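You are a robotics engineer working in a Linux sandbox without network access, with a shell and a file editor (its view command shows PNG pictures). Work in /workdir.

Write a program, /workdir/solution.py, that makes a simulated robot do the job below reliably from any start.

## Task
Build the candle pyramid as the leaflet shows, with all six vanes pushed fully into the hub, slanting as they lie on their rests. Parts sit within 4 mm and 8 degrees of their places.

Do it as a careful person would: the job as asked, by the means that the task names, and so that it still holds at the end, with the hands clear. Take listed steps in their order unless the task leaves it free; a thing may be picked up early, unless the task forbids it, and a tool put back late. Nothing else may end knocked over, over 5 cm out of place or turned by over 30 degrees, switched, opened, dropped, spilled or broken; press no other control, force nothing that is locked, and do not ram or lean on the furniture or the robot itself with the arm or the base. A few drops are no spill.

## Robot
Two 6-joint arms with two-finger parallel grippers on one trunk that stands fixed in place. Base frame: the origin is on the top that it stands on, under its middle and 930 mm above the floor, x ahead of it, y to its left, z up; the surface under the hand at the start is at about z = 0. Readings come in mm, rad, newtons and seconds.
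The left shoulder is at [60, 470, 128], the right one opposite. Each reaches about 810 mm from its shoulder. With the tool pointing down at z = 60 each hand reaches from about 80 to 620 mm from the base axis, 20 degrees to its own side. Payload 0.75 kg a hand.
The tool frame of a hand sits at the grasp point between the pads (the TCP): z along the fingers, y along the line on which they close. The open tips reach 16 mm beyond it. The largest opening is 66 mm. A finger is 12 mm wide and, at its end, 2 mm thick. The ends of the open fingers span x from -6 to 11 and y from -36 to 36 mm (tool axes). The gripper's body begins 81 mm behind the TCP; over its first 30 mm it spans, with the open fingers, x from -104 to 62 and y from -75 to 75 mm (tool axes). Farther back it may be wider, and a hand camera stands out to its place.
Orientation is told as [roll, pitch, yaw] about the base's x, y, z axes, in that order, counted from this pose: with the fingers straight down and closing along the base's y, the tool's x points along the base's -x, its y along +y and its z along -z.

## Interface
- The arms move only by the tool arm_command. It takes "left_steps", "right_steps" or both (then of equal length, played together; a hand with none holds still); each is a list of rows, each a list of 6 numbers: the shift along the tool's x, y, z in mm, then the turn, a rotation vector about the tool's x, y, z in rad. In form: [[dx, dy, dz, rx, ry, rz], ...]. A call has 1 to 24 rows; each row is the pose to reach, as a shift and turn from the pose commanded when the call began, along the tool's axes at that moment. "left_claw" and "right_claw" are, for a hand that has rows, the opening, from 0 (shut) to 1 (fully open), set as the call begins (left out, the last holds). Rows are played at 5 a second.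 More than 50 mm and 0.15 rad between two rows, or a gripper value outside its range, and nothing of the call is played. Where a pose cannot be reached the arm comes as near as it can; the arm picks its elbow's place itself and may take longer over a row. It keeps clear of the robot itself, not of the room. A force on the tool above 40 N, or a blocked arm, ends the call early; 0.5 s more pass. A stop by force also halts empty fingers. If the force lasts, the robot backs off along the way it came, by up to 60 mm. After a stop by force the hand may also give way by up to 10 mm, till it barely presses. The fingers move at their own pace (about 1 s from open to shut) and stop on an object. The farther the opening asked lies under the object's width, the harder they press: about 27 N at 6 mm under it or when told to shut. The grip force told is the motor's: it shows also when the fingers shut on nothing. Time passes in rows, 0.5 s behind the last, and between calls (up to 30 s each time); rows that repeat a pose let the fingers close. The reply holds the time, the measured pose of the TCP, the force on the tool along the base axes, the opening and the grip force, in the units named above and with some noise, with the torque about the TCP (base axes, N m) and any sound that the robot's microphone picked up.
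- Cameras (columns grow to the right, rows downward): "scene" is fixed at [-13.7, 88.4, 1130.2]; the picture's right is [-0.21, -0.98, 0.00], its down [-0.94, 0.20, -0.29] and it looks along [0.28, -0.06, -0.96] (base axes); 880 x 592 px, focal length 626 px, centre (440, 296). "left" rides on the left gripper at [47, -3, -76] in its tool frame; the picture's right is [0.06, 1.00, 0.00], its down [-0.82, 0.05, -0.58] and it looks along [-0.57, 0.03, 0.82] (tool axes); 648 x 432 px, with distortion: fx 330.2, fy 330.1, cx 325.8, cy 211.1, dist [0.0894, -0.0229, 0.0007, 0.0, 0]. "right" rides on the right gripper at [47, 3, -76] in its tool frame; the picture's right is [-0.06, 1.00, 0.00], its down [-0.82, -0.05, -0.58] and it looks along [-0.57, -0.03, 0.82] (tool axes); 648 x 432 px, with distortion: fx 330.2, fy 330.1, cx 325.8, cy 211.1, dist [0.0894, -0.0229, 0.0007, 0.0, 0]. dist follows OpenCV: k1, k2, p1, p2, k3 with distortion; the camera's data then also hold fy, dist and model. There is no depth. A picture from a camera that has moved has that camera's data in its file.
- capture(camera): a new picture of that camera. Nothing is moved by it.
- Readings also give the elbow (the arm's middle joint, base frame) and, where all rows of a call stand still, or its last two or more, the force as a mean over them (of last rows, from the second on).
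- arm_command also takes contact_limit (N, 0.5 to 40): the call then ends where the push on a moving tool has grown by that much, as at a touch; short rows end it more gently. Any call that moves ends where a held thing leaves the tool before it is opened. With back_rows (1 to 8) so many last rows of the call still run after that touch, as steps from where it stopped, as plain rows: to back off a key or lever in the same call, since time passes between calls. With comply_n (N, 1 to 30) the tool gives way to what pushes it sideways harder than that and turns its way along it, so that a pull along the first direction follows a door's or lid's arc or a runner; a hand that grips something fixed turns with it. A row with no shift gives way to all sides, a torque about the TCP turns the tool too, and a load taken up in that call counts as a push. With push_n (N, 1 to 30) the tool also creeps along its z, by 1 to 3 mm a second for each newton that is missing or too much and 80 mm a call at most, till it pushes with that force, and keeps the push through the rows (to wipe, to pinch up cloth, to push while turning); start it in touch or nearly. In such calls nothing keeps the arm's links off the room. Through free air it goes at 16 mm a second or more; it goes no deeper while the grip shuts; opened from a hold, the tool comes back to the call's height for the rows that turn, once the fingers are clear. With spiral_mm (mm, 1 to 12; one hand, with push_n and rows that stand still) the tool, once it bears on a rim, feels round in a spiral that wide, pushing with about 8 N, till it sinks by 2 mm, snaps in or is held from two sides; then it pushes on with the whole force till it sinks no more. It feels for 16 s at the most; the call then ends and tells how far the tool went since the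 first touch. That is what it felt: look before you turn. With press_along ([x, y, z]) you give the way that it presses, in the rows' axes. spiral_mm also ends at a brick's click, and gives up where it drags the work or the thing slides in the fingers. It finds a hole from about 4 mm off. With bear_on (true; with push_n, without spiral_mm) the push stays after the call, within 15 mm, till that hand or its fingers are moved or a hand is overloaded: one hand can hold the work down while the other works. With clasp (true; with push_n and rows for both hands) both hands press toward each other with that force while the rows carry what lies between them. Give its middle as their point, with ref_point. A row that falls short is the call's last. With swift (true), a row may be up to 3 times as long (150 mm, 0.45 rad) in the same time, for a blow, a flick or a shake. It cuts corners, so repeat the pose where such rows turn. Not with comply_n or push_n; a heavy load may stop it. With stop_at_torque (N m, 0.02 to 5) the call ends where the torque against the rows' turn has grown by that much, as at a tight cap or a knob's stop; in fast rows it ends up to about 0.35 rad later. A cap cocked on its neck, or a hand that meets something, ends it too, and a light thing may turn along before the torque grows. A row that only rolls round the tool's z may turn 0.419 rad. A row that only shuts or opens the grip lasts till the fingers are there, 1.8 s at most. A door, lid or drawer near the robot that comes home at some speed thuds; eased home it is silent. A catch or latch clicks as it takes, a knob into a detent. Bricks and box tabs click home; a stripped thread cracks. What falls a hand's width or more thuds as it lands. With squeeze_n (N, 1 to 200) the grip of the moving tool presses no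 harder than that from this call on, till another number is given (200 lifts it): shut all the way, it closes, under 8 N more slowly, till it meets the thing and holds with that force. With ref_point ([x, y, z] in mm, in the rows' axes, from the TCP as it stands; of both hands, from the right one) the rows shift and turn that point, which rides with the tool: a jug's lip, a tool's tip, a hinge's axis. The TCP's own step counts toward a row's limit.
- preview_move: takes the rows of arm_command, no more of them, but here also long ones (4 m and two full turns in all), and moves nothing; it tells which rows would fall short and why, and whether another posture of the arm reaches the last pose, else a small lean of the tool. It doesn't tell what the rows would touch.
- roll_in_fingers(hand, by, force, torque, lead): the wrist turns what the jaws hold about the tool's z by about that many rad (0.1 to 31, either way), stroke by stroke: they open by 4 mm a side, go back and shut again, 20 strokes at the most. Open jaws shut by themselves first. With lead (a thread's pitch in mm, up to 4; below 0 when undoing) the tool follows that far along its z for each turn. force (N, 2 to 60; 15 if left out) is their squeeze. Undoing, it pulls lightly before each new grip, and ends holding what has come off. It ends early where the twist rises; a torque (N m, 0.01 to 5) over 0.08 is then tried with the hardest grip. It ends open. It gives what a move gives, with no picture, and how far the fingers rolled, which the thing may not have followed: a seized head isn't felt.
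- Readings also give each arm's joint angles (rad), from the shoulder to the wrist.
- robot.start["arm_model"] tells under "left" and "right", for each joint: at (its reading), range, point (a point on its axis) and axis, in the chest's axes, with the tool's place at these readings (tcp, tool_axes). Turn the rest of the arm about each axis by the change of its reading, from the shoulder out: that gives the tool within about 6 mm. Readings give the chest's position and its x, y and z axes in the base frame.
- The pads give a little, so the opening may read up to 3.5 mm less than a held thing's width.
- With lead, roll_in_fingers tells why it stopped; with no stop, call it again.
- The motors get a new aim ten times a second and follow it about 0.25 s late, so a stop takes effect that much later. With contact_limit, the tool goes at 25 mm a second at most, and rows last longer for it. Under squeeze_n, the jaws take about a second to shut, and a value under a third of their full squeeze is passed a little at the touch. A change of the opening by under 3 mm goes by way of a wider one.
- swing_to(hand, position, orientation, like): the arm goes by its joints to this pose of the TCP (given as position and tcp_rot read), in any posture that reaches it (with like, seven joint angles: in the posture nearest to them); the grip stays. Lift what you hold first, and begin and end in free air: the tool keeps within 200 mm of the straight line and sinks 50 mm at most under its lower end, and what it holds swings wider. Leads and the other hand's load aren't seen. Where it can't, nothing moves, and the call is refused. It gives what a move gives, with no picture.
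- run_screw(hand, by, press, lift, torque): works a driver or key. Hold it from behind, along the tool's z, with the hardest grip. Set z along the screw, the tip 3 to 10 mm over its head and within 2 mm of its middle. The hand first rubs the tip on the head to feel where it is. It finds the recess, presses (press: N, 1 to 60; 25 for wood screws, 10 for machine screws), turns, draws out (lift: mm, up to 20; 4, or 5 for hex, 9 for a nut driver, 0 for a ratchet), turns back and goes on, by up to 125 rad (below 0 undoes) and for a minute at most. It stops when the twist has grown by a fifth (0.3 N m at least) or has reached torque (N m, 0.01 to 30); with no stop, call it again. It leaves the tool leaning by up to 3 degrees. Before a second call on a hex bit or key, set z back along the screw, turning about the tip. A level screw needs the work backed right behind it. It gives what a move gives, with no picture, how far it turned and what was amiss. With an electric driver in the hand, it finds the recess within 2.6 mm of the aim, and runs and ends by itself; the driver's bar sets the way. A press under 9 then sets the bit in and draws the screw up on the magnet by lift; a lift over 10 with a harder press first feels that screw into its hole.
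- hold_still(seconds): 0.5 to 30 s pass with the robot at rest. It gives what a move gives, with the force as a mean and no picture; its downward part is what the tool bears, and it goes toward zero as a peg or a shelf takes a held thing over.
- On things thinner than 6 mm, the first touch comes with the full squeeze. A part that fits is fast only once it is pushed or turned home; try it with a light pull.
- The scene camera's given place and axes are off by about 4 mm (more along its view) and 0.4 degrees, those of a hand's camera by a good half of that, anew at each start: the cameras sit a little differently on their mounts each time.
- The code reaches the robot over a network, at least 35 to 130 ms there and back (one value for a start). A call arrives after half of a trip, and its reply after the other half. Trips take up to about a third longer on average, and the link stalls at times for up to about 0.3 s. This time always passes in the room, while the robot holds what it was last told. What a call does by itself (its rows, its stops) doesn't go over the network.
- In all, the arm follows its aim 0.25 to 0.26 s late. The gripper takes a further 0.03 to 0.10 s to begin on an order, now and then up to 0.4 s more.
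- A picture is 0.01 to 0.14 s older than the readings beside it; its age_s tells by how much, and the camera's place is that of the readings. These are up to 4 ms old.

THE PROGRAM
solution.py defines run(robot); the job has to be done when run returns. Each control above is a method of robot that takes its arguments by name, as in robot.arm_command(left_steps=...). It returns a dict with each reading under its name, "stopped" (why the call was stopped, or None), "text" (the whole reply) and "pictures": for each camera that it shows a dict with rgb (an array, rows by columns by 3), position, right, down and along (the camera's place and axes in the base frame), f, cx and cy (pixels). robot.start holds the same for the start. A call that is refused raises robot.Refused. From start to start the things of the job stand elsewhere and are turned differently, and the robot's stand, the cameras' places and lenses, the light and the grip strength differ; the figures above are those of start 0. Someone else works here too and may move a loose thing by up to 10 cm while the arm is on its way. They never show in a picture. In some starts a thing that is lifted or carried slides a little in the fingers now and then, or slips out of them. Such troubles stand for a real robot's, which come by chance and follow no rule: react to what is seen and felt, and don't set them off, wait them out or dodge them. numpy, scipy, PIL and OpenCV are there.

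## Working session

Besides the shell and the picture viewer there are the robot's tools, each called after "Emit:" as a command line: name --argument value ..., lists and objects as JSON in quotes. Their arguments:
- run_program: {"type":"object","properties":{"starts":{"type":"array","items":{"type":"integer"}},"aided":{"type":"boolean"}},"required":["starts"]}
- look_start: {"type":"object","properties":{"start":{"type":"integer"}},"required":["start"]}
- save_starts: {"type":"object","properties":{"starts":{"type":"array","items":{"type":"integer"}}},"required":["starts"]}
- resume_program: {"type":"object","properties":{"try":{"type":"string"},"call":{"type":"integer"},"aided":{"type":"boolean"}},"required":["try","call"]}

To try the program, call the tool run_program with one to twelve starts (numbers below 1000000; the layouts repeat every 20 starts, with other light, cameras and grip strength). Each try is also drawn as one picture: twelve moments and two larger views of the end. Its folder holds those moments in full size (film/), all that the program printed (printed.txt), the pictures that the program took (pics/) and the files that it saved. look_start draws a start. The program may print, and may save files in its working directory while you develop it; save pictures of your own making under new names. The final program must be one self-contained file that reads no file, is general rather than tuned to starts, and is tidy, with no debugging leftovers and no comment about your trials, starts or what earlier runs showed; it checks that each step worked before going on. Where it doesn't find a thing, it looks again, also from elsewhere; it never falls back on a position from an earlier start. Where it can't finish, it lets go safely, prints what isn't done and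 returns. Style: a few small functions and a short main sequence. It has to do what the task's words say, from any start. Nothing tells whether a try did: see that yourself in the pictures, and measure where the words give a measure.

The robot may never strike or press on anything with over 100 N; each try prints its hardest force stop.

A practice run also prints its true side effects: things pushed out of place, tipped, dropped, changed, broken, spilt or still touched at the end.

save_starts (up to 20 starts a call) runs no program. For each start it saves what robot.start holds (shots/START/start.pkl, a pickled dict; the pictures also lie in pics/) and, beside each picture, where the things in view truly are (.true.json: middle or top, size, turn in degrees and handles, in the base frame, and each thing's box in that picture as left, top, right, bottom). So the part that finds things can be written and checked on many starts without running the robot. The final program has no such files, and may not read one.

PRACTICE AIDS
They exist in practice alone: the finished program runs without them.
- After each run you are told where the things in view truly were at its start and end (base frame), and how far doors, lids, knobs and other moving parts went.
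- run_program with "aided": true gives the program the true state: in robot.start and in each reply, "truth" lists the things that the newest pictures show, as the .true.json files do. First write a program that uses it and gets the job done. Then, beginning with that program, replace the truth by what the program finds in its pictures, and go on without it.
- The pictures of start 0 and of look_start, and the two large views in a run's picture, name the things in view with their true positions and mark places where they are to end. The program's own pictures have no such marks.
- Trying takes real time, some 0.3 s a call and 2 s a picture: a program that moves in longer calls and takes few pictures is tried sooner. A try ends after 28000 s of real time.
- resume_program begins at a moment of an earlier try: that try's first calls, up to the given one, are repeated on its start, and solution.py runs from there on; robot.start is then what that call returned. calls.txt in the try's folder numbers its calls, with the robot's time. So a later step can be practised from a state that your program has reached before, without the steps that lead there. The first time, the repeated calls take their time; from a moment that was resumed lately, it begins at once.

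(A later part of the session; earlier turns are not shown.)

```bash
cd /workdir; cat src/i_hands.py
```

```text
# ---------------------------------------------------------------- finding a part and taking it

SURVEY = ((0, 150, 350, 60, 60), (60, 200, 300, 55, 0), (0, 80, 280, 40, 80), (-60, 220, 300, 60, 130),
          (30, 260, 300, 75, 50))           # x, y, distance, dip and azimuth of views of the left half


def look_around(bench, arm, views, done=lambda: False):
    """Look over the arm's half of the table and note the lost parts that show."""
    for x, y, distance, dip, azimuth in views:
        if done():
            break
        with contextlib.suppress(Failed):
            points = np.array([[x, y * arm.side, 30.0]])
            go(bench, arm, viewpoint(bench, arm, points, distance, dip, rad(-arm.side * azimuth)))
            spot_lost(bench, look(bench, [arm]).views[0])
    park(bench, arm)


def search(bench, part):
    """Look for a lost part with the scene camera, then with each hand."""
    for arm in bench.arms:
        park(bench, arm)
    spot_lost(bench, scene_view(bench))
    for arm in bench.arms:
        if not part.found:
            look_around(bench, arm, SURVEY, lambda: part.found)
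    if not part.found:
        raise Failed(f'the {part.kind.name} was not found')


def examine(bench, part):
    """Look at a roughly known part from close by, and from a second side if need be; returns the views."""
    arm, views, azimuth = bench.left if part.middle()[1] > 60 else bench.right, [], None
    for dip in (60, 50):
        points = part.middle() + np.array([0 * Z, 12 * X, -12 * X, 12 * Y, -12 * Y])
        go(bench, arm, viewpoint(bench, arm, points, 140 + 1.6 * part.kind.radius, dip, across=azimuth))
        views += look(bench, [arm]).views
        azimuth = heading(views[-1].world()[:3, 2])
        if identify(bench, views, part):
            if part is bench.turntable:
                find_turn(bench, part, views)
            return views
        part.found = True
    part.lose()
    raise Failed(f'the {part.kind.name} is not where it was seen')


def close_in(arm, T):
    """Take the open fingers to a grasp, making up for what the arm falls short by."""
    nudge = np.zeros(3)
    for back, tolerance in ((14, 0), (0, 1.8), (0, 2.2), (0, 0)):
        arm.move(shifted(backed(T, back), nudge), 8.0)
        miss = apply(arm.tool(), PAD) - apply(backed(T, back), PAD)
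        if norm(miss) < tolerance:
            break
        nudge -= 0.7 * miss


def take_hold(bench, arm, part, grip, views=()):
    """Shut the fingers on a part, after a last look that it is still there."""
    go(bench, arm, backed(part.world() @ grip, 55))
    part.sure = False
    if not borne_out(look(bench, [arm], {part: part.spread(2.5, 4)}, views), part):
        raise Failed(f'the {part.kind.name} is not as it was seen')
    arm.grip(reach_for(bench, arm, part, part.world() @ grip)[1])
    close_in(arm, part.world() @ grip)
    arm.grip(0)
    width = arm.width
    if abs(width + 1.3 - part.kind.width) > 3.5:
        let_go(arm, part)
        raise Failed(f'the fingers shut to {width:.1f} mm on the {part.kind.name}')
    part.ride(arm.hand)
    part.T[1, 3] -= apply(part.T, apply(grip, PAD))[1]
    arm.held, part.fitted = part, False


def lift(arm):
    axis = arm.held.world()[:3, 2]
    arm.move(shifted(arm.tool(), 18 * (axis if axis[2] > 0.85 else Z) + 17 * Z), 12.0)


def let_go(arm, part):
    """Ease the arm, open the fingers and draw them back."""
    arm.ease()
    if arm.held:
        part.ride(None)
    arm.held = None
    arm.grip(max(part.kind.width + 12, 30))
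    arm.move(backed(arm.tool(), 45), 20.0)
    arm.grip(FULL_OPENING)


def lay_down(bench, arm, place):
    part = arm.held
    seat = seat_for(bench, arm, place)
    if seat is None:
        raise Failed(f'no place to lay the {part.kind.name} down')
    go(bench, arm, place.short_of(seat, 32) @ inv(part.T))
    look(bench, [arm], {part: part.spread(2, 4)})
    close_in(arm, place.short_of(seat, 0.5) @ inv(part.T))
    let_go(arm, part)


def put_aside(bench, arm):
    """Lay the part down, on an empty rest if there is one for it."""
    part = arm.held
    rests = free_seats(None, {VANE: VANE_RESTS, CROSS: [CROSS_REST]}.get(part.kind, []), bench.parts)
    seats = rests + resting_poses(bench, part)
    lay_down(bench, arm, Place(bench.mat, seats, 0, -part.lying[2], 5.0 * (np.arange(len(seats)) >= len(rests))))


def pick(bench, part, place, arms, views):
    """Grip the part with the hand that can best put it in its place, laying it down once if it lies awkwardly."""
    part.lying = rot(np.pi / 2 * Y) if part.kind is PILLAR and part.T[2, 2] > 0.5 else part.world()[:3, :3]
    cost, arm, grip = best_grasp(bench, part, place, arms)
    stage = staging(bench, part, place, arms) if cost > AWKWARD and part.parent is None else None
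    _, helper, first_grip = best_grasp(bench, part, stage, bench.arms) if stage else (None, None, None)
    if first_grip is not None:
        take_hold(bench, helper, part, first_grip, views)
        lift(helper)
        lay_down(bench, helper, stage)
        views = examine(bench, part)
        cost, arm, grip = best_grasp(bench, part, place, arms)
    if grip is None:
        raise Failed(f'no grasp for the {part.kind.name}')
    take_hold(bench, arm, part, grip, views)
    return arm


# ---------------------------------------------------------------- putting a part in

HOME = 1.0          # a part counts as home when it is seen to be no more than this short of its seat


class Insertion:
    """One hand puts its part in a place while the other hand's camera watches from the side."""

    stroke, patience = 5.0, 4       # how far the first stroke goes in; how often a part that sticks is pushed again

    def __init__(self, bench, arm, place):
        self.bench, self.arm, self.part, self.place = bench, arm, arm.held, place
        self.seat, self.nudge = self.seat_in(place), np.zeros(3)

    def seat_in(self, place):
        seat = seat_for(self.bench, self.arm, place)
        if seat is None:
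            raise Failed(f'no way to put the {self.part.kind.name} in as it is held')
        return seat

    def lead(self, distance):
        """The part's pose on its way in, with its tip this far in front of the hole."""
        return self.place.short_of(self.seat, self.place.depth + distance)

    def tool_for(self, T):
        return shifted(T, self.nudge) @ inv(self.part.T)

    def move_to(self, short, pace=3.0, rise=0.0):
        self.arm.move(self.tool_for(shifted(self.place.short_of(self.seat, short), rise * Z)), pace)

    def doubts(self, shift, tilt, sway):
        part, holder = self.part, self.place.holder
        doubts = {part: part.spread(shift, tilt, apply(inv(part.T), PAD) if self.arm.held else None)}
        if isinstance(holder, Part):
            doubts[holder] = holder.spread(sway, [1.5, 1.5, 5])
        return doubts

    def seen(self, fit):
        return borne_out(fit, self.part) and (self.place.holder is self.bench.base or borne_out(fit, self.place.holder))

    def measure(self, shift, tilt):
        """See how the part sits in the fingers, and how its holder stands."""
        for widen in (1, 3):
            before = self.part.T
            fit = look(self.bench, self.bench.arms, self.doubts(shift * widen, tilt * widen, 0.8))
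            seen = self.seen(fit)
            if self.part.kind is SINGER or self.part.kind is VANE and not seen:
                find_turn(self.bench, self.place.holder, fit.views)
            if seen:
                return
            self.part.T = before
        raise Failed(f'the {self.part.kind.name} was not seen in front of its hole')

    def depth_check(self):
        """See how far the part is short of its seat, and off its hole, while it presses on a holder that may give way."""
        holder, rest = self.place.holder, self.place.holder.T
        seen = self.seen(peek(self.bench, self.doubts(0.8, 1.5, 3.0)))
        short, aside, _ = self.place.shortfall(self.seat, self.part)
        miss = np.clip((self.part.world() - self.place.short_of(self.seat, short))[:3, 3], -1.5, 1.5)
        holder.T = rest @ turn(seen * offset(rest, holder.T)[5] * Z)
        return short if seen and aside < 3.5 else np.inf, seen * miss

    def run_in(self, distance):
        """Run up to this distance from the hole; in free air, learn from the miss."""
        goal = self.lead(distance)
        self.arm.run_up(self.tool_for(goal), unit(self.lead(0)[:3, 3] - self.lead(1)[:3, 3]))
        if distance > 0:
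            self.nudge -= 0.5 * (self.part.world()[:3, 3] - goal[:3, 3])

    def push_on(self, short, rise=0.0):
        """Push in steps while the part gives, easing off where it sticks; returns the least shortfall seen.

        A tip that is barely in is pushed gently, and lifted by `rise` off the rim that it bears on.
        """
        depth, stalls = self.place.depth, 0
        while HOME < short < depth - 0.3 and stalls < self.patience:
            barely = short > depth - 3
            self.move_to(max(short - (4.5 if barely else 8), -2), rise=rise * barely)
            before, short = short, min(short, self.depth_check()[0])
            if short > depth - 3:
                break
            if short > before - 1:
                stalls += 1
                self.move_to(short + 0.5)
        return short

    def enter(self):
        """Stroke the tip into the hole, aiming anew after each miss; returns how far it stays short."""
        go(self.bench, self.arm, self.tool_for(self.lead(32)))
        self.run_in(12)
        self.measure(2, 4)
        self.run_in(4)
        for _ in range(7):
            self.measure(1, 2)
            self.seat_in(self.place.only(self.seat))
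            self.run_in(-self.stroke)
            short, miss = self.depth_check()
            short = self.push_on(short, np.clip(-2 * miss[2], -1.5, 1.5))
            if short < self.place.depth - 5.5:
                return short
            self.nudge -= 0.5 * miss
            self.move_to(self.place.depth + 7, 8.0)
        raise Failed(f'the {self.part.kind.name} does not go into its hole')

    def run(self):
        """Put the part in, let go, and see that it stays in its hole."""
        part, place = self.part, self.place
        home = self.tool_for(place.poses[self.seat])
        points = np.array([place.short_of(self.seat, place.depth + distance)[:3, 3] for distance in (1, 10, 25, 40)])
        watch(self.bench, self.arm, [home, backed(home, 45), self.tool_for(self.lead(35))], points, part.kind.width + 12)
        inside = place.entered(part) is not None
        short = self.push_on(place.shortfall(self.seat, part)[0]) if inside else self.enter()
        let_go(self.arm, part)
        part.T = place.short_of(self.seat, short)
        if not self.stays():
            raise Failed(f'the {part.kind.name} is not home in its seat')

    def stays(self):
        self.part.sure = borne_out(look(self.bench, self.bench.arms, self.doubts(1.5, 3, 1.0)), self.part)
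        return judge(self.part, self.place)


class ShaftInsertion(Insertion):
    """The cross and the hub go over the tip of the shaft, which leans a little."""

    def lead(self, distance):
        lean = apply(self.bench.turntable.world(), SHAFT_LENGTH * Z) - self.bench.base.T[:3, 3]
        return shifted(super().lead(distance), lean * [1, 1, 0])

    def doubts(self, shift, tilt, sway):
        turntable = self.bench.turntable
        return {**super().doubts(shift, tilt, sway), turntable: turntable.spread(0.2, [0.8, 0.8, 5], 0 * Z)}


class VaneInsertion(Insertion):
    """A socket has no chamfer: the stem comes in from above at a slant, so that its lower edge drops in first."""

    stroke, patience = 3.5, 2

    def lead(self, distance):
        return super().lead(distance) @ pose((1.3 * distance + 3.8) * Z, rot(rad(5) * Y))

    def stays(self):
        """The hub may swing as the fingers open; a vane that is not quite home is pressed in later."""
        self.part.ride(self.bench.hub)
        recheck(self.bench, self.bench.riders(self.bench.hub)[1:])
        return self.part.parent is self.bench.hub


def judge(part, place):
    """Note whether a part that has been let go sits in its hole, and whether it is home or still is."""
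    seat = place.entered(part) if part.sure else None
    part.ride(None if seat is None else place.holder)
    slack = min(0.3 + part.setbacks / 3, 1) if part.kind is VANE and not part.fitted else 1.2
    part.fitted = False
    if seat is not None:
        short = place.shortfall(seat, part)[0]
        part.T[:3, 3] = apply(place.seats[seat], -short * place.way)
        part.fitted = short < HOME + slack
    return part.fitted
```

```bash
cd /workdir; cat src/j_job.py
```

```text
# ---------------------------------------------------------------- the job

SOCKETS = [T @ pose([HUB_FLAT - SOCKET_DEPTH, 0, SOCKET_HEIGHT]) for T in turned_about(pose(), 6)]


def survey(bench):
    """Find the mat and the loose parts, and learn where the hands truly are."""
    find_mat(bench)
    for arm in bench.arms:
        park(bench, arm)
    find_mat(bench)
    spot_lost(bench, scene_view(bench))
    for arm in bench.arms:
        calibrate_camera(bench.robot, arm)
        look_around(bench, arm, SURVEY)


def turn_to_face(bench, direction):
    """The turn of the hub that brings a direction round to where the right arm puts vanes in best."""
    shoulder = (bench.stand.T @ bench.right.shoulder)[:3, 3] - bench.base.T[:3, 3]
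    return wrap(heading(shoulder) - rad(8) - heading(direction))


def facing_costs(bench, poses, holes):
    """A cost for how far from the right arm the nearest of so many holes round each pose faces."""
    return np.array([(wrap(turn_to_face(bench, T[:3, 0]), 2 * np.pi / holes) / 0.35) ** 2 for T in poses])


def place_for(bench, part):
    base, turntable, hub = bench.base, bench.turntable, bench.hub
    others = [p for p in bench.parts if p.kind is part.kind and p is not part]
    if part.kind is TURNTABLE:
        seats = turned_about(pose(SHAFT_FOOT * Z), 24)
        return Place(base, seats, BEARING_TOP - SHAFT_FOOT, costs=facing_costs(bench, seats, 3))
    if part.kind is SINGER:
        holes = free_seats(turntable, [pose(hole - SINGER_PEG * Z) for hole in SINGER_HOLES], others)
        seats = [T for hole in holes for T in turned_about(hole, 24)]
        return Place(turntable, seats, SINGER_PEG)
    if part.kind is PILLAR:
        holes = free_seats(base, [pose(hole + PILLAR_FOOT * Z) for hole in PILLAR_HOLES], others)
        seats = [T for hole in holes for T in turned_about(hole, 24)]
        return Place(base, seats, PILLAR_PEG, costs=np.repeat(np.arange(len(holes)) * 3.0, 24))
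    if part.kind is CROSS:
        seats = turned_about(pose(CROSS_FOOT * Z, rot(np.pi / 4 * Z)), 4)
        return Place(base, seats, SHAFT_FOOT + SHAFT_LENGTH - CROSS_FOOT)
    if part.kind is HUB:
        seats = turned_about(pose(HUB_FOOT * Z), 24)
        return Place(base, seats, SHAFT_FOOT + SHAFT_LENGTH - HUB_FOOT, costs=facing_costs(bench, seats, 6))
    seats = free_seats(hub, SOCKETS, others)
    return Place(hub, seats, SOCKET_DEPTH, -X, facing_costs(bench, hub.world() @ seats, 1))


def free_hand(bench, arm):
    """Leave the part in the hole that it is well into, or else lay it down."""
    part, place = arm.held, place_for(bench, arm.held)
    seat = place.entered(part)
    if seat is not None and place.shortfall(seat, part)[0] < place.depth - 4:
        let_go(arm, part)
    else:
        put_aside(bench, arm)
    part.sure = False


def fit_part(bench, part):
    """Find a part, grip it and put it in; one that sits in its hole already is only pushed home."""
    arm, views = next((arm for arm in bench.arms if arm.held is part), None), []
    if arm and (part.setbacks % 3 == 0 or seat_for(bench, arm, place_for(bench, part)) is None):
        free_hand(bench, arm)
        arm = None
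    if not arm and part.kind is SINGER:
        find_turn(bench, bench.turntable, [scene_view(bench)] + look(bench, bench.arms).views)
    if not part.found:
        search(bench, part)
    if not arm and not part.sure:
        views = examine(bench, part)
    at_hub = part.kind is VANE and not arm and norm(part.world()[:3, 3] - bench.hub.middle()) < HUB_FLAT + 3
    if at_hub:
        find_turn(bench, bench.hub, views)
    place = place_for(bench, part)
    seat = place.entered(part)
    if seat is not None:
        place = place.only(seat)
    if not arm:
        if judge(part, place) or part.parent is bench.hub:
            return
        if at_hub:
            part.sure = False
            raise Failed('a vane is at the hub but in no free socket')
        arm = pick(bench, part, place, [bench.right] if part.kind is VANE else bench.arms, views)
        if seat is None:
            lift(arm)
    {VANE: VaneInsertion, CROSS: ShaftInsertion, HUB: ShaftInsertion}.get(part.kind, Insertion)(bench, arm, place).run()


def play(part):
    """How far a part may have shifted in its hole."""
    if part.kind is not VANE:
        return part.spread([0.4, 0.4, 2], 1.5, 0 * Z)
    return part.spread([2, 0.4, 0.4], 1.5, 0 * Z) if part.fitted else part.spread([3.5, 0.4, 0.4], [1.5, 4, 2], 0 * Z)


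def recheck(bench, group):
    """Look with both hands whether these parts, all in their holes on one holder, are home."""
    holder, before = group[0].parent, [p.T for p in group]
    doubts = {holder: holder.spread(1, [2, 2, 6])} if isinstance(holder, Part) else {}
    doubts.update({p: play(p) for p in group})
    fit = look(bench, bench.arms, doubts)
    if holder in doubts and fit.support(*group)[0] < 0.5:
        for part, T in zip(group, before):
            part.T = T
        find_turn(bench, holder, fit.views)
        fit = look(bench, bench.arms, doubts)
    for part, T in zip(group, before):
        part.sure = not missing(fit, part)
        if part.sure and not borne_out(fit, part):
            part.T = T
        judge(part, place_for(bench, part))


def inspect(bench, group):
    """See that none of a group's parts has been shifted while the others went in."""
    points = np.array([p.middle() for p in group])
    for arm in bench.arms:
        others = ghost(bench.other(arm), bench.other(arm).tool())
        go(bench, arm, viewpoint(bench, arm, points, 260, 55, avoid=others))
    recheck(bench, group)


def hover(bench, vane, poses):
    """Bring the right hand over the first of the poses, see how the vane stands, and shut the fingers."""
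    arm = bench.right
    points = apply(vane.world(), np.outer([16, 30, 50], X))
    watch(bench, arm, [*poses, *(backed(T, 45) for T in poses)], points, FULL_OPENING)
    go(bench, arm, backed(poses[0], 50))
    recheck(bench, bench.riders(bench.hub)[1:])
    if vane.parent is not bench.hub:
        raise Failed('a vane was not seen in its socket')
    arm.grip(0)


def withdraw(bench, T):
    bench.right.move(T, 8.0)
    bench.right.move(backed(T, 50), 20.0)
    bench.right.grip(FULL_OPENING)
    recheck(bench, bench.riders(bench.hub)[1:])


def facing(bench, vane, angle=0.0):
    """Level axes at the foot of the shaft, with x so far round from the vane."""
    return shifted(turn((heading(vane.world()[:3, 0]) + angle) * Z), bench.base.T[:3, 3])


def press_home(bench, vane):
    """Push a vane in with a finger at its outer end, lifting that end on the way lest the stem jam."""
    def stroke():
        x, _, z = apply(inv(facing(bench, vane)) @ vane.world(), VANE_LENGTH * X)
        home, high = apply(SOCKETS[0], VANE_LENGTH * X)[0], max(z + 6, HUB_FOOT + SOCKET_HEIGHT + 9)
        return [facing(bench, vane) @ pose([out, 0, up], tool_axes(180, 35)) @ pose([9, 0, 4])
                for out, up in ((x + 20, z - 2), (x + 3, z - 1), (home - 4, high), (home + 20, high))]

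    hover(bench, vane, stroke())
    start, touch, end, clear = stroke()
    for T, pace in ((start, 12.0), (touch, 6.0), (end, 4.0)):
        bench.right.move(T, pace)
    vane.T = min(SOCKETS, key=lambda T: norm(offset(T, vane.T)[3:])) @ turn(rad(3) * Y)
    withdraw(bench, clear)
    if not vane.fitted:
        raise Failed('a vane is not fully in after a push')


def turn_rotor(bench, vane):
    """Turn the hub with a fingertip at the side of a vane, till the next socket faces the right arm."""
    def finger(angle):
        return facing(bench, vane, angle) @ grasp([88, 0, HUB_FOOT], 180, 20, 0, 0)

    def arc():
        angle = turn_to_face(bench, vane.world()[:3, 0]) - np.pi / 3
        return angle, [finger(a) for a in np.linspace(rad(33), angle + rad(14.5), 9)]

    hover(bench, vane, arc()[1][::4])
    angle, poses = arc()
    bench.right.move(poses[0], 12.0)
    bench.right.follow(bench.right.reach(poses), 5.0)
    bench.hub.T = turn(angle * Z) @ bench.hub.T
    withdraw(bench, finger(rad(25)))
    if facing_vane(bench) is vane:
        raise Failed('the hub did not turn')


def facing_vane(bench):
    """The vane, if any, in the socket that faces the right arm."""
    socket = min(bench.hub.world() @ SOCKETS, key=lambda T: abs(turn_to_face(bench, T[:3, 0])))
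    return next((p for p in bench.riders(bench.hub)[1:] if p.world()[:3, 0] @ socket[:3, 0] > 0.9), None)


def next_step(bench, group):
    """What to do next, and with which part: one in hand or in doubt comes first, a lying one before the others."""
    loose = [p for p in group if not p.fitted and p.parent is not bench.hub]
    urgent = [p for p in loose if p.parent or p.found and not p.sure]
    vane = facing_vane(bench) if group is bench.vanes else None
    if not urgent and vane:
        return turn_rotor if vane.fitted else press_home, vane
    held = [arm.held for arm in bench.arms if arm.held]
    return fit_part, min(held or urgent or loose, key=lambda p: (p.setbacks, not p.found, p.world()[2, 2] > 0.5))


def fit_group(bench, group):
    for _ in range(6 * len(group) + 4):
        if all(p.fitted for p in group):
            return
        act, part = next_step(bench, group)
        try:
            act(bench, part)
            for arm in bench.arms:
                arm.mishaps.clear()
            if len(group) > 1 and all(p.fitted for p in group):
                inspect(bench, group)
        except Failed as problem:
            print('Setback:', problem)
            part.setbacks += 1
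            for arm in bench.arms:
                arm.mishaps.append(arm.q)
    if not all(p.fitted for p in group):
        raise Failed(f'the {group[0].kind.name} step could not be finished')


def build(bench):
    for group in ([bench.turntable], bench.singers, bench.pillars, [bench.cross], [bench.hub], bench.vanes):
        fit_group(bench, group)


def finish(bench):
    """Lay down what is still held, take the hands clear and say what is not done."""
    for arm in bench.arms:
        try:
            if arm.held:
                free_hand(bench, arm)
            park(bench, arm)
        except Failed as problem:
            print('While clearing the hands:', problem)
    missing = collections.Counter(p.kind.name for p in bench.parts if not p.fitted)
    print('Not in place: ' + ', '.join(f'{n} x {name}' for name, n in missing.items()) if missing else 'The pyramid is built.')


def run(robot):
    bench = Bench(robot)
    try:
        survey(bench)
        build(bench)
    except Failed as problem:
        print('Stopped:', problem)
    finish(bench)
```

```bash
cd /workdir; cat src/e_arm.py src/f_parts.py
```

```text
# ---------------------------------------------------------------- the arms

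UPPER_ARM, FOREARM, HAND, BEND = 305.85, 300.0, 199.75, np.arctan2(59.55, 300)
LOWEST = np.array([-3.0, -1.75, 0.36, -3.0, 0.2, -3.0])
HIGHEST = np.array([3.0, 1.18, 2.95, 3.0, 2.1, 3.0])
PARKED = rad([0, -48, 124, 0, 85, 0])
POINTING_DOWN = np.diag([-1.0, 1.0, -1.0])
FULL_OPENING = 66.0


def tool_axes(azimuth, lean=0, roll=0):
    """Fingers that lean from straight down toward the azimuth, then roll (degrees)."""
    return rot(rad(azimuth) * Z) @ rot(-rad(lean) * Y) @ POINTING_DOWN @ rot(rad(roll) * Z)


def links(q):
    """The upper arm, forearm and tool for these joint angles, from the shoulder."""
    swing = rot(q[0] * Z)
    upper, fore = swing @ rot((q[1] + BEND) * Y), swing @ rot((q[1] + q[2]) * Y)
    elbow, tool = UPPER_ARM * upper[:, 2], fore @ rot(q[3] * Z) @ rot(q[4] * Y) @ rot(q[5] * Z)
    return pose(R=upper), pose(elbow, fore), pose(elbow + FOREARM * fore[:, 2] + HAND * tool[:, 2], tool)


def joints(T):
    """The joint angles for one or many tool poses; the elbow is past its limit where they are out of reach."""
    R = T[..., :3, :3]
    x, y, z = np.moveaxis(T[..., :3, 3] - HAND * R[..., 2], -1, 0)
    cos = (x * x + y * y + z * z - UPPER_ARM ** 2 - FOREARM ** 2) / (2 * UPPER_ARM * FOREARM)
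    swing, bend = np.arctan2(y, x), np.arccos(np.clip(cos, -1, 1))
    upper = np.arctan2(np.hypot(x, y), z) - np.arctan2(FOREARM * np.sin(bend), UPPER_ARM + FOREARM * np.cos(bend))
    out = np.stack([np.cos(swing), np.sin(swing), 0 * swing], -1)
    along = out * np.sin(upper + bend)[..., None] + Z * np.cos(upper + bend)[..., None]
    aside = np.cross(Z, out)
    M = np.stack([np.cross(aside, along), aside, along], -2) @ R
    return np.stack([swing, upper - BEND, bend + BEND, np.arctan2(M[..., 1, 2], M[..., 0, 2]),
                     np.arccos(np.clip(M[..., 2, 2], -1, 1)), np.arctan2(M[..., 2, 1], -M[..., 2, 0])], -1)


def within_limits(q):
    return np.all((q > LOWEST) & (q < HIGHEST), -1)


def sag_and_friction(q):
    """By how much the joints give under the arm's weight, and by how much they trail when they move."""
    fore = np.sin(q[1] + q[2])
    load = max(np.sin(q[1] + BEND) + 0.55 * fore, 0)
    return rad([0, load, 0.55 * fore, 0, 0.1, 0]), rad([0.28, 0.15 + 0.45 * load, 0.42 * fore, 0.13, 0.15, 0.35])


class Arm:
    """One arm: where it truly is, learnt from its camera, and moves that allow for its soft joints."""

    def __init__(self, robot, name, stand):
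        self.robot, self.name, self.stand = robot, name, stand
        self.side = 1 if name == 'left' else -1
        self.shoulder = pose([60, 470 * self.side, 128])
        self.error = np.zeros(18)           # of the shoulder's pose, the joints' zeros and the tool's pose
        self.covariance = np.diag(np.r_[9, 9, 6, rad([0.4, 0.4, 0.4, 1.5, 1.5, 1.5, 2.5, 2.5, 2.5]),
                                        1.5, 1.5, 1.5, rad([0.3, 0.3, 0.3])] ** 2)
        self.upper, self.fore = Frame(pose(), link_shape()), Frame(pose(), link_shape())
        self.hand = Frame(pose(), gripper_shape())
        self.fingers = [Frame(pose(), finger_shape(side), self.hand) for side in (1, -1)]
        self.bodies = [*self.fingers, self.hand, self.fore, self.upper]
        self.camera = Frame(inv(self.tool_reading(robot.start)) @ camera_pose(robot.start['pictures'][name]))
        self.nominal_camera = self.camera.T
        self.aim, self.adrift, self.way = None, True, np.zeros(6)
        self.held, self.q, self.mishaps = None, None, []
        self.read(robot.start)

    def tool_reading(self, reply):
        R = Rotation.from_euler('xyz', reply[self.name + '_tcp_rot']).as_matrix()
        return pose(reply[self.name + '_position'], R @ POINTING_DOWN)

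    def read(self, reply):
        self.width, self.force = reply[self.name + '_gripper_width'], np.array(reply[self.name + '_wrist_force'])
        self.take_reading(self.tool_reading(reply))

    def take_reading(self, T):
        q = joints(inv(self.shoulder) @ T)
        moved = 0 if self.q is None else min(norm(q - self.q), 1.0)
        self.covariance[12:, 12:] += spread(0.3, 0.06) ** 2 * moved
        self.q = q
        self.show()

    def root(self, error):
        return self.stand.T @ self.shoulder @ step(error[:6])

    def tool(self, q=None, error=None):
        """The tool's true pose at these joint readings."""
        q, error = self.q if q is None else q, self.error if error is None else error
        return self.root(error) @ links(q + error[6:12])[2] @ step(error[12:])

    def joints_for(self, T):
        return joints(inv(self.root(self.error)) @ T @ inv(step(self.error[12:]))) - self.error[6:12]

    def show(self, q=None, width=None):
        """Set the arm's bodies as they would stand at these joints, or as they stand now."""
        q, width = self.q if q is None else q, self.width if width is None else width
        self.upper.T, self.fore.T, hand = (self.root(self.error) @ T for T in links(q + self.error[6:12]))
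        self.hand.T = hand @ step(self.error[12:])
        for finger, side in zip(self.fingers, (1, -1)):
            finger.T = pose([0, side * width / 2, 0])

    def doubt(self):
        """How the tool's pose hangs on the errors, and its covariance."""
        T = self.tool()
        A = np.array([offset(T, self.tool(error=self.error + 1e-5 * d)) for d in np.eye(18)]).T / 1e-5
        return A, A @ self.covariance @ A.T + spread(0.15, 0.03) ** 2

    def learn(self, T, covariance):
        """Take in the tool's pose as a picture has shown it."""
        A, before = self.doubt()
        gain = self.covariance @ A.T @ np.linalg.inv(before)
        self.error = self.error + gain @ offset(self.tool(), T)
        self.covariance = self.covariance - gain @ (before - covariance) @ gain.T
        self.show()

    def strain(self, q):
        """A cost for joints near their limits or near where a step went wrong; infinite out of reach."""
        near = np.clip(1 - np.minimum(q - LOWEST, HIGHEST - q) / [0.3, 0.3, 0.8, 0.3, 0.5, 0.3], 0, 1)
        cost = np.sum(near ** 2 * [2, 2, 3, 2, 2, 2], -1) + 0.1 * q[..., 3] ** 2
        cost += sum(2 * np.exp(-np.sum((q - mishap) ** 2, -1) / 0.15) for mishap in self.mishaps)
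        return np.where(within_limits(q), cost, np.inf)

    def command(self, rows, **options):
        try:
            reply = self.robot.arm_command(**{self.name + '_steps': np.asarray(rows, float).tolist()}, **options)
        except self.robot.Refused as refusal:
            self.adrift = True
            raise Failed(f'the {self.name} arm refused a move: {refusal}')
        trouble = reply['stopped'] or ('short by' in reply['text'] and 'a pose was out of reach')
        self.read(self.robot.hold_still(seconds=1) if trouble else reply)
        self.adrift |= bool(trouble)
        if self.held and self.width < 0.45 * self.held.kind.width:
            part, self.held = self.held, None
            part.lose()
            raise Failed(f'the {part.kind.name} left the fingers')
        if trouble:
            raise Failed(f'the {self.name} arm was stopped: {trouble}')

    def take_up(self):
        """Make the commanded pose known again; where that is refused, the readings stand in for it."""
        self.aim, self.way = self.q - sag_and_friction(self.q)[0], np.zeros(6)
        T = self.shoulder @ links(self.aim)[2]
        angles = Rotation.from_matrix(T[:3, :3] @ POINTING_DOWN).as_euler('xyz')
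        with contextlib.suppress(self.robot.Refused):
            self.read(self.robot.swing_to(hand=self.name, position=T[:3, 3].tolist(), orientation=angles.tolist()))
            self.adrift = False

    def send(self, aims):
        for first in range(0, len(aims), 24):
            start, chunk = links(self.aim)[2], aims[first:first + 24]
            self.aim = chunk[-1]
            self.command([offset(start, links(q)[2]) for q in chunk])

    def follow(self, path, pace=45.0):
        """Go through these joint positions, by no more than `pace` mm a row."""
        if self.adrift:
            self.take_up()
        aims, last = [self.aim], self.q
        for q in path:
            sag, friction = sag_and_friction(q)
            self.way = np.clip(self.way + (q - last) / rad(0.15), -1, 1)
            aims += subdivide(aims[-1], q - sag + friction * self.way, pace)
            last = q
        self.send(aims[1:])

    def reach(self, poses):
        path = self.joints_for(np.array(poses))
        if not within_limits(path).all():
            raise Failed(f'the {self.name} arm cannot reach')
        return path

    def move(self, T, pace):
        """Go straight to a tool pose."""
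        start = self.tool()
        v = offset(start, T)
        count = int(max(norm(v[:3]) / (0.7 * pace), norm(v[3:]) / 0.1)) + 1
        self.follow(self.reach([start @ step(v * (k + 1) / count) for k in range(count)]), pace)

    def run_up(self, T, way):
        """Come to a pose along `way` with every joint moving, so that friction leaves much the same miss each time."""
        line = self.reach([shifted(T, -way * back) for back in (32, 24, 17, 11, 7, 4.5, 2.7, 1.2, 0)])
        span = line[-1] - line[0]
        extra = np.sign(span) * np.maximum(rad([0.5, 0.9, 0.7, 0.6, 0.6, 0.8]) - abs(span), 0)
        path = line - np.outer([1, 0.65, 0.3, 0, 0, 0, 0, 0, 0], extra)
        self.follow([line[2], path[0], *path])

    def ease(self):
        """Stop pressing and stay."""
        self.way = np.zeros(6)
        self.follow([self.q])

    def grip(self, width):
        self.command(np.zeros((1, 6)), **{self.name + '_claw': width / FULL_OPENING})


def subdivide(a, b, pace):
    """Joint positions from a to b that are each within a row's step of the last."""
    for count in itertools.count(1):
        path = np.linspace(a, b, count + 1)
        tools = [links(q)[2] for q in path]
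        steps = np.array([offset(A, B) for A, B in zip(tools, tools[1:])]).reshape(-1, 2, 3)
        if np.all(np.linalg.norm(steps, axis=2) < [pace, 0.14]):
            return list(path[1:])


# ---------------------------------------------------------------- the parts: how they may lie and be gripped

PAD = np.array([2.7, 0, 9])       # the middle of the fingers' hold, in the tool's axes


class Kind:
    """A sort of part. `middle` and `radius` bound its colours; tilts and twists (degrees) are the ways it may lie."""

    def __init__(self, name, shape, colour, middle, radius, tilts, twists, width, grasps):
        self.name, self.shape, self.colour, self.width = name, shape, MATERIAL[colour], width
        self.middle, self.radius = np.array(middle, float), radius
        self.round, self.two_sided = name in ('singer', 'pillar'), name in ('pillar', 'vane')
        self.lies = [rot(rad(yaw) * Z) @ rot(rad(tilt) * Y) @ rot(rad(twist) * Z)
                     for tilt in tilts for twist in twists for yaw in (range(0, 360, 20) if tilt else [0])]
        self.grasps, self.grasp_costs = (np.array(column) for column in zip(*grasps))


def grasp(point, azimuth, lean, roll, depth):
    """The tool's pose on a part when `point` lies between the pads, `depth` behind the fingertips."""
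    return pose(point, tool_axes(azimuth, lean, roll)) @ pose([-PAD[0], 0, depth - 16])


def upright_grasps(heights, depth, leans=(15, 25, 35, 45, 50, 55, 60, 65, 75, 90, 105, 120, 132)):
    return [(grasp([0, 0, height], azimuth, lean, roll, depth), cost + ((lean - 30) / 30) ** 2 + roll / 120)
            for height, cost in heights for lean in leans for roll in (0, 180) for azimuth in range(0, 360, 15)]


TURNTABLE = Kind('turntable', turntable_shape(), 'green', [0, 0, 20], 57, (0, 13, 26, 112), [0], 6,
                 upright_grasps([(115, 0), (140, 0.5)], 10))
SINGER = Kind('singer', singer_shape(), 'red', [0, 0, 24], 36, (0, 70, 90), [0], 20, upright_grasps([(25, 0)], 6))
PILLAR = Kind('pillar', pillar_shape(), 'pine', [0, 0, 66], 66, (0, 75, 90), [0], 20,
              upright_grasps([(78, 0), (116, 0.7)], 9))
CROSS = Kind('cross', cross_shape(), 'walnut', [0, 0, 6], 100, (0, 12), range(0, 90, 15), 26,
             [(grasp(-out * level(rad(azimuth)) + 8 * Z, azimuth, lean, 0, 4), ((lean - 35) / 30) ** 2 + out / 100)
              for azimuth in range(0, 360, 90) for lean in range(15, 60, 5) for out in (32, 45)])
HUB = Kind('hub', hub_shape(), 'red', [0, 0, 14], 29, (0, 24, 90, 140), (0, 20, 40), 15.4,
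           upright_grasps([(31, 0)], 4.5, (0, 15, 25, 35, 45, 60, 75)))
VANE = Kind('vane', vane_shape(), 'pine', [64, 0, 0], 64, (0, 30, 150), (90, -90), 8,
            [(turn(rad(twist) * X) @ grasp([24, 0, 0], 180, lean, roll, 2.5 if twist else 5),
              ((lean - 20) / 15) ** 2 + roll / 90 + abs(twist) / 15)
             for lean in range(0, 45, 5) for roll in (0, 180) for twist in (0, -30, 30)])


class Part(Frame):
    def __init__(self, kind, T=None):
        super().__init__(pose() if T is None else T, kind.shape)
        self.kind, self.found, self.sure, self.fitted = kind, T is not None, T is not None, False
        self.setbacks, self.lying = 0, self.T[:3, :3]

    def middle(self):
        return apply(self.world(), self.kind.middle)

    def spread(self, shift, tilt, pivot=None):
        return spread(shift, np.multiply(tilt, [1, 1, not self.kind.round]),
                      self.kind.middle if pivot is None else pivot)

    def face_up(self):
        """Of the two poses that look alike, take the one with z upward."""
        if self.kind.two_sided and self.world()[2, 2] < 0:
            self.T = self.T @ pose(self.kind.middle, rot(np.pi * X)) @ pose(-self.kind.middle)

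    def ride(self, parent):
        T = self.world()
        self.parent, self.T = parent, T if parent is None else inv(parent.world()) @ T

    def lose(self):
        self.ride(None)
        self.found = self.sure = self.fitted = False


def patches(view, kind, others):
    """The middles of the patches of a kind's colour that the other bodies do not account for."""
    mask = cv2.morphologyEx((view.materials[::2, ::2] == kind.colour).astype('u1'), cv2.MORPH_OPEN, np.ones((2, 2)))
    cells = np.argwhere(mask)
    if not len(cells):
        return []
    depth, material = view.expect(cells[:, ::-1] * 2, others)[:2]
    mask[tuple(cells[np.isin(material, [kind.colour, MATERIAL['robot'], MATERIAL['unknown']])].T)] = 0
    area = np.zeros(mask.shape)
    area[tuple(cells.T)] = (2 * depth / view.f[0]) ** 2
    count, labels, _, middles = cv2.connectedComponentsWithStats(cv2.morphologyEx(mask, cv2.MORPH_OPEN, np.ones((2, 2))))
    areas = np.bincount(labels.ravel(), area.ravel(), count)
    return [2 * middles[k] for k in np.argsort(-areas) if k and areas[k] > 2.5 * kind.radius][:6]


def guesses(view, kind, pixel, others):
    """Ways in which a part may lie at this pixel, as (area explained, share of it borne out, pose)."""
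    spot = view.on_level(pixel, 30)[0]
    ground = max(60 - cast(others, spot + 30 * Z, -Z[None])[0][0], 0)
    depth = norm(spot - view.eye())
    cell = kind.radius / 16 * view.f[0] / depth
    grid = pixel + cell * np.moveaxis(np.mgrid[-26:27, -26:27], 0, -1)[..., ::-1]
    behind, expected = (a.reshape(53, 53) for a in view.expect(grid, others)[:2])
    spots = np.clip(np.rint(grid), 0, view.size - 1).astype(int)
    seen = view.materials[spots[..., 1], spots[..., 0]]
    open_ = view.inside(grid, 0) & (behind > depth - kind.radius)
    colours = [kind.colour] + ([MATERIAL['black'], MATERIAL['pine']] if kind is SINGER else [])
    evidence = np.dstack([open_ * np.where(seen == c, expected != c, -0.7 if c == kind.colour else -0.1)
                          for c in colours]).astype('f4')
    rays, trial, found = view.rays(grid[8:-8, 8:-8]), Frame(pose(), kind.shape), []
    for R in kind.lies:
        height = ground - ((kind.shape.skin - kind.middle) @ R[2]).min()
        trial.T = pose(view.on_level(pixel, height)[0] - R @ kind.middle, R)
        material = cast([trial], view.eye(), rays)[1].reshape(37, 37)
        template = np.dstack([material == c for c in colours]).astype('f4')
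        score = cv2.matchTemplate(evidence, template, cv2.TM_CCORR)
        row, column = np.unravel_index(score.argmax(), score.shape)
        middle = view.on_level(grid[18 + row, 18 + column], height)[0]
        share = min(score.max() / max(template[..., 0].sum(), 1), 1)
        found.append((score.max() * (1 + 0.03 * R[2, 2]), share, pose(middle - R @ kind.middle, R)))
    return found


def recognise(view, part):
    """Poses in which the view may show the part, the likeliest first."""
    others = [b for b in view.bodies if b is not part]
    found = [g for pixel in patches(view, part.kind, others) for g in guesses(view, part.kind, pixel, others)]
    return sorted((g for g in found if g[1] > 0.4), key=lambda g: -g[0])
```

```bash
cd /workdir; cat src/h_plan.py
```

```text
# ---------------------------------------------------------------- planning moves

AWKWARD = 5.0       # a grasp that costs more than this is worth a change of grip


def travel(a, b):
    return np.max(abs(a - b) * [2, 2, 2, 1, 1, 1], -1)


def cheapest(costs, extra, tries=400):
    """The index with the least cost plus extra(index), and that sum; `extra` is slow and never negative."""
    best, least = None, np.inf
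    for k in np.argsort(costs)[:tries]:
        if not costs[k] < least - 0.05:
            break
        total = costs[k] + extra(k)
        if total < least:
            best, least = k, total
    return best, least


def gap_at(bench, arm, q, limit=25.0):
    """How near the arm and its load come to anything at these joints."""
    arm.show(q)
    obstacles = bench.obstacles(arm)
    gap = clearance(arm.bodies[:4] + [b for b in [arm.held] if b], obstacles, limit)
    arm.show()
    return gap


def crowding(bench, arm, poses, width):
    """A cost for how near the hand comes to things at these tool poses; infinite if it cannot be there."""
    fingers, body = 6.0, 25.0
    obstacles = [b for b in bench.things() if b not in (bench.mat, bench.room, arm.held)]
    for q in arm.joints_for(np.array(poses)):
        if not within_limits(q):
            body = 0
            break
        arm.show(q, width)
        fingers = clearance(arm.fingers, obstacles, fingers)
        body = clearance(arm.bodies[2:4], obstacles + [bench.mat, bench.room], body)
        if fingers < 1 or body < 6 or clearance(arm.fingers, [bench.mat, bench.room], 1) < 0.7:
            body = 0
            break
    arm.show()
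    return np.inf if body < 6 else 3 * (1 - fingers / 6) ** 2 + 2 * (1 - body / 25) ** 2


def backed(T, distance):
    return T @ pose(-distance * Z)


def exits(arm, q):
    """Joint positions above and behind the tool's pose at q, and with the arm drawn in."""
    T = arm.tool(q)
    poses = [shifted(backed(T, back), up * Z) for back in (0, 50, 110) for up in (0, 45, 100, 170, 250)]
    found = arm.joints_for(np.array(poses[1:]))
    drawn = [[q[0], *rad(pair), *wrist] for pair in ((-35, 118), (-10, 103), (12, 78))
             for wrist in (q[3:], [0, rad(180 - sum(pair) - 10), q[5]])]
    return [*found[within_limits(found)], *drawn]


def route(bench, arm, goal):
    """Joint positions that lead to the goal joints high and clear of everything, or None."""
    nodes = np.array([arm.q, goal, *exits(arm, arm.q), *exits(arm, goal)])
    ends = np.array([arm.tool(q)[:3, 3] for q in nodes[:2]])
    gaps = np.array([gap_at(bench, arm, q) * 0.6 - 0.5 for q in nodes[:2]])

    def free(q):
        away = arm.tool(q)[:3, 3] - ends
        aside = np.linalg.norm(away[:, :2], axis=1)
        need = min(15, *(gaps + 0.08 * np.linalg.norm(away, axis=1)))
        high = ends[0, 2] + away[0, 2] > min(130, *(ends[:, 2] - 25 + 0.5 * aside))
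        return high and gap_at(bench, arm, q, need + 1) > need

    @functools.cache
    def passable(i, j):
        path = subdivide(nodes[i], nodes[j], 22.0)[::-1]
        return all(free(path[k]) for k in np.argsort(np.arange(len(path)) * 0.618034 % 1))

    costs = np.linalg.norm((nodes[:, None] - nodes) * [2, 2, 2, 1, 1, 0.5], axis=2) + 0.1
    while True:
        before = dijkstra(costs, indices=1, return_predecessors=True)[1]
        legs, i = [], 0
        while before[i] >= 0:
            legs.append((i, before[i]))
            i = before[i]
        blocked = next((leg for leg in legs if not passable(*leg)), None)
        if blocked is None:
            return [q for i, j in legs for q in subdivide(nodes[i], nodes[j], 42.0)] or None
        costs[blocked] = costs[blocked[::-1]] = np.inf


def go(bench, arm, T, make_way=True):
    """Take the tool to a pose by a clear way."""
    goal, other = arm.reach(T), bench.other(arm)
    path = route(bench, arm, goal) if clearance(ghost(arm, T), other.bodies, 30) > 20 or not make_way else None
    if path is None and make_way and not other.held:
        park(bench, other)
        path = route(bench, arm, goal)
    if path is None:
        raise Failed(f'no clear way for the {arm.name} arm')
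    arm.follow(path, 48.0)


def park(bench, arm):
    go(bench, arm, arm.tool(PARKED), False)


def viewpoint(bench, arm, points, distance, dip, azimuth=None, across=None, avoid=(), shun=()):
    """A tool pose from which the hand's camera sees the points past `avoid`, and that keeps out of `shun`."""
    target = np.mean(points, 0)
    options = np.array(list(itertools.product(range(-180, 180, 15), range(10, 90, 10), (1, 1.25, 1.55, 1.9))), float)
    options[:, 2] *= distance
    poses = []
    for turned, down, far in options:
        R = tool_axes(turned, 55 - down)
        poses.append(pose(target - R @ apply(arm.camera.T, far * Z), R))
    q = arm.joints_for(np.array(poses))
    costs = arm.strain(q) + ((options[:, 1] - dip) / 25) ** 2 + 2.5 * (options[:, 2] / distance - 1) + 0.2 * travel(q, arm.q)
    if azimuth is not None:
        costs += 2 - 2 * np.cos(rad(options[:, 0]) - azimuth)
    if across is not None:
        costs += 1.5 * np.cos(rad(options[:, 0]) - across) ** 2

    def hindrance(k):
        arm.show(q[k])
        obstacles = [b for b in bench.things() if b is not bench.other(arm).held] + list(avoid)
        eye, gap = apply(arm.hand.T, arm.camera.T[:3, 3]), clearance(arm.bodies[:4], obstacles + list(shun), 45)
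        arm.show()
        hidden = cast(obstacles, eye, unit(points - eye))[0] < np.linalg.norm(points - eye, axis=1) - 12
        return np.inf if gap < 22 else (1 - gap / 45) + 6 * hidden.mean()

    best, _ = cheapest(costs, hindrance)
    if best is None:
        raise Failed(f'no place from which the {arm.name} hand can look')
    return poses[best]


def watch(bench, arm, poses, points, width):
    """Bring the other hand to where it sees the points and is clear of the arm at these tool poses."""
    watcher, ghosts = bench.other(arm), [b for T in poses for b in ghost(arm, T, width)]
    rotor = [Frame(pose(), rotor_shape(), bench.base)] if bench.hub.fitted else []
    go(bench, watcher, viewpoint(bench, watcher, points, 190, 35, across=heading(poses[0][:3, 2]),
                                 avoid=arm.bodies + ghosts, shun=rotor))


def ghost(arm, T, width=None):
    """Copies of the arm's bodies as they would stand at a tool pose."""
    arm.show(arm.joints_for(T), width)
    bodies = [Frame(b.world(), b.shape) for b in arm.bodies]
    arm.show()
    return bodies


class Place:
    """Where a part is to go: its seats on a holder (any will do) and the way in, in the part's axes.

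    `depth` is the length of the hole, and `costs` tell the handy seats from the awkward ones.
    """

    def __init__(self, holder, seats, depth, way=-Z, costs=0.0):
        self.holder, self.seats, self.depth, self.way, self.known = holder, np.array(seats), depth, way, {}
        self.costs = np.broadcast_to(costs, len(seats))

    def only(self, k):
        return Place(self.holder, self.seats[k:k + 1], self.depth, self.way)

    @property
    def poses(self):
        return self.holder.world() @ self.seats

    def shortfall(self, k, part):
        """How far the part is short of a seat, how far off the seat's axis, and by how many degrees it is turned."""
        off = offset(self.poses[k], part.world())
        short = -off[:3] @ self.way
        return short, norm(off[:3] + short * self.way), deg(norm(off[3:]))

    def entered(self, part):
        """The seat in whose hole the part sits, or None."""
        short, aside, turned = np.array([self.shortfall(k, part) for k in range(len(self.seats))]).T
        k = np.argmin(aside + 0.2 * turned)
        return k if -4 < short[k] < self.depth - 1 and aside[k] < 10 and turned[k] < 25 else None

    def short_of(self, k, distance):
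        """The part's pose this far short of a seat."""
        return self.holder.world() @ self.seats[k] @ pose(-self.way * distance)


def turned_about(T, count):
    return [T @ turn(2 * np.pi * k / count * Z) for k in range(count)]


def choose_place(bench, arm, part, grip, place, start, known):
    """The cheapest of a place's poses for a part held with this grip (the tool's pose on the part)."""
    def crowded(k):
        T = place.short_of(k, place.depth / 4) @ grip
        key = (T.round(1) + 0.0).tobytes()
        if key not in known:
            known[key] = crowding(bench, arm, [T, high[k], backed(T, 45)], part.kind.width + 12)
        return known[key]

    high = pose(30 * Z) @ place.short_of(slice(None), place.depth + 20) @ grip
    q = arm.joints_for(place.poses @ grip)
    strain = np.maximum(arm.strain(q), arm.strain(arm.joints_for(high)))
    return cheapest(strain + place.costs + 0.4 * travel(q, start), crowded, 40)


def seat_for(bench, arm, place):
    """The best of a place's seats for the part as the arm holds it now, or None."""
    return choose_place(bench, arm, arm.held, inv(arm.held.T), place, arm.q, {})[0] if len(place.seats) else None


def reach_for(bench, arm, part, T):
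    """The cost of gripping a part with the tool at T, and the best opening for that."""
    poses = [T, backed(T, 25), backed(T, 55), shifted(T, 35 * Z)]
    choices = [(crowding(bench, arm, poses, part.kind.width + spare), part.kind.width + spare) for spare in (14, 8)]
    return min(choices, key=lambda choice: choice[0])


def choose_grasp(bench, arm, part, place):
    """The cheapest grasp with which the arm can both take the part and put it in its place."""
    grasps, known = part.kind.grasps, place.known.setdefault(arm, {})
    q = arm.joints_for(part.world() @ grasps)
    costs = arm.strain(q) + part.kind.grasp_costs + np.where((part.world() @ grasps)[:, 2, 2] > -0.35, np.inf, 0)
    at_place, can = np.zeros(len(grasps)), costs < np.inf
    at_place[can] = (arm.strain(arm.joints_for(place.poses @ grasps[can, None])) + place.costs).min(1)

    def rest(k):
        part.found = False
        cost = choose_place(bench, arm, part, grasps[k], place, q[k], known)[1] - at_place[k]
        part.found = True
        return cost if cost == np.inf else cost + reach_for(bench, arm, part, part.world() @ grasps[k])[0]

    best, cost = cheapest(costs + at_place, rest, 900)
    return cost, arm, None if best is None else grasps[best]


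def best_grasp(bench, part, place, arms):
    return min((choose_grasp(bench, arm, part, place) for arm in arms), key=lambda choice: choice[0])


def free_spots(bench, part):
    """Points on the mat or the table with room for the part, the nearest first."""
    room = Frame(pose(), Shape().lathe('unknown', [(part.kind.radius + 5, 3), (part.kind.radius + 5, 60)]))
    others = [b for b in bench.things() if b is not part] + [Frame(pose(), rotor_shape(), bench.base)]
    spots = []
    for x, y in itertools.product(range(-190, 200, 20), range(-520, 540, 20)):
        room.T = pose([x, y, ground_level(x, y)])
        on_one_level = room.T[2, 3] == 0 or min(x - MAT_X[0], MAT_X[1] - x, y - MAT_Y[0], MAT_Y[1] - y) > 35
        if on_one_level and clearance([room], others, 1) > 0:
            spots.append(room.T[:3, 3])
    chosen = []
    for spot in sorted(spots, key=lambda p: norm(p - part.middle())):
        if all(norm(spot - other) > 130 for other in chosen):
            chosen.append(spot)
    return chosen


def resting_poses(bench, part):
    """Poses in which the part can be laid down, the way up that it lay before."""
    height = -((part.shape.skin - part.kind.middle) @ part.lying[2]).min()
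    return [T @ pose(R=part.lying) @ pose(-part.kind.middle)
            for spot in free_spots(bench, part) for T in turned_about(pose(spot + height * Z), 12)]


def staging(bench, part, place, arms):
    """Where the part may be laid down, turned so that it can then be taken to its place."""
    here, seats, costs = part.T, [], []
    for part.T in resting_poses(bench, part):
        cost = best_grasp(bench, part, place, arms)[0] if len(seats) < 16 else np.inf
        if cost < AWKWARD:
            seats.append(part.T)
            costs.append(2 * cost)
    part.T = here
    return Place(bench.mat, seats, 0, -part.lying[2], costs) if seats else None
```

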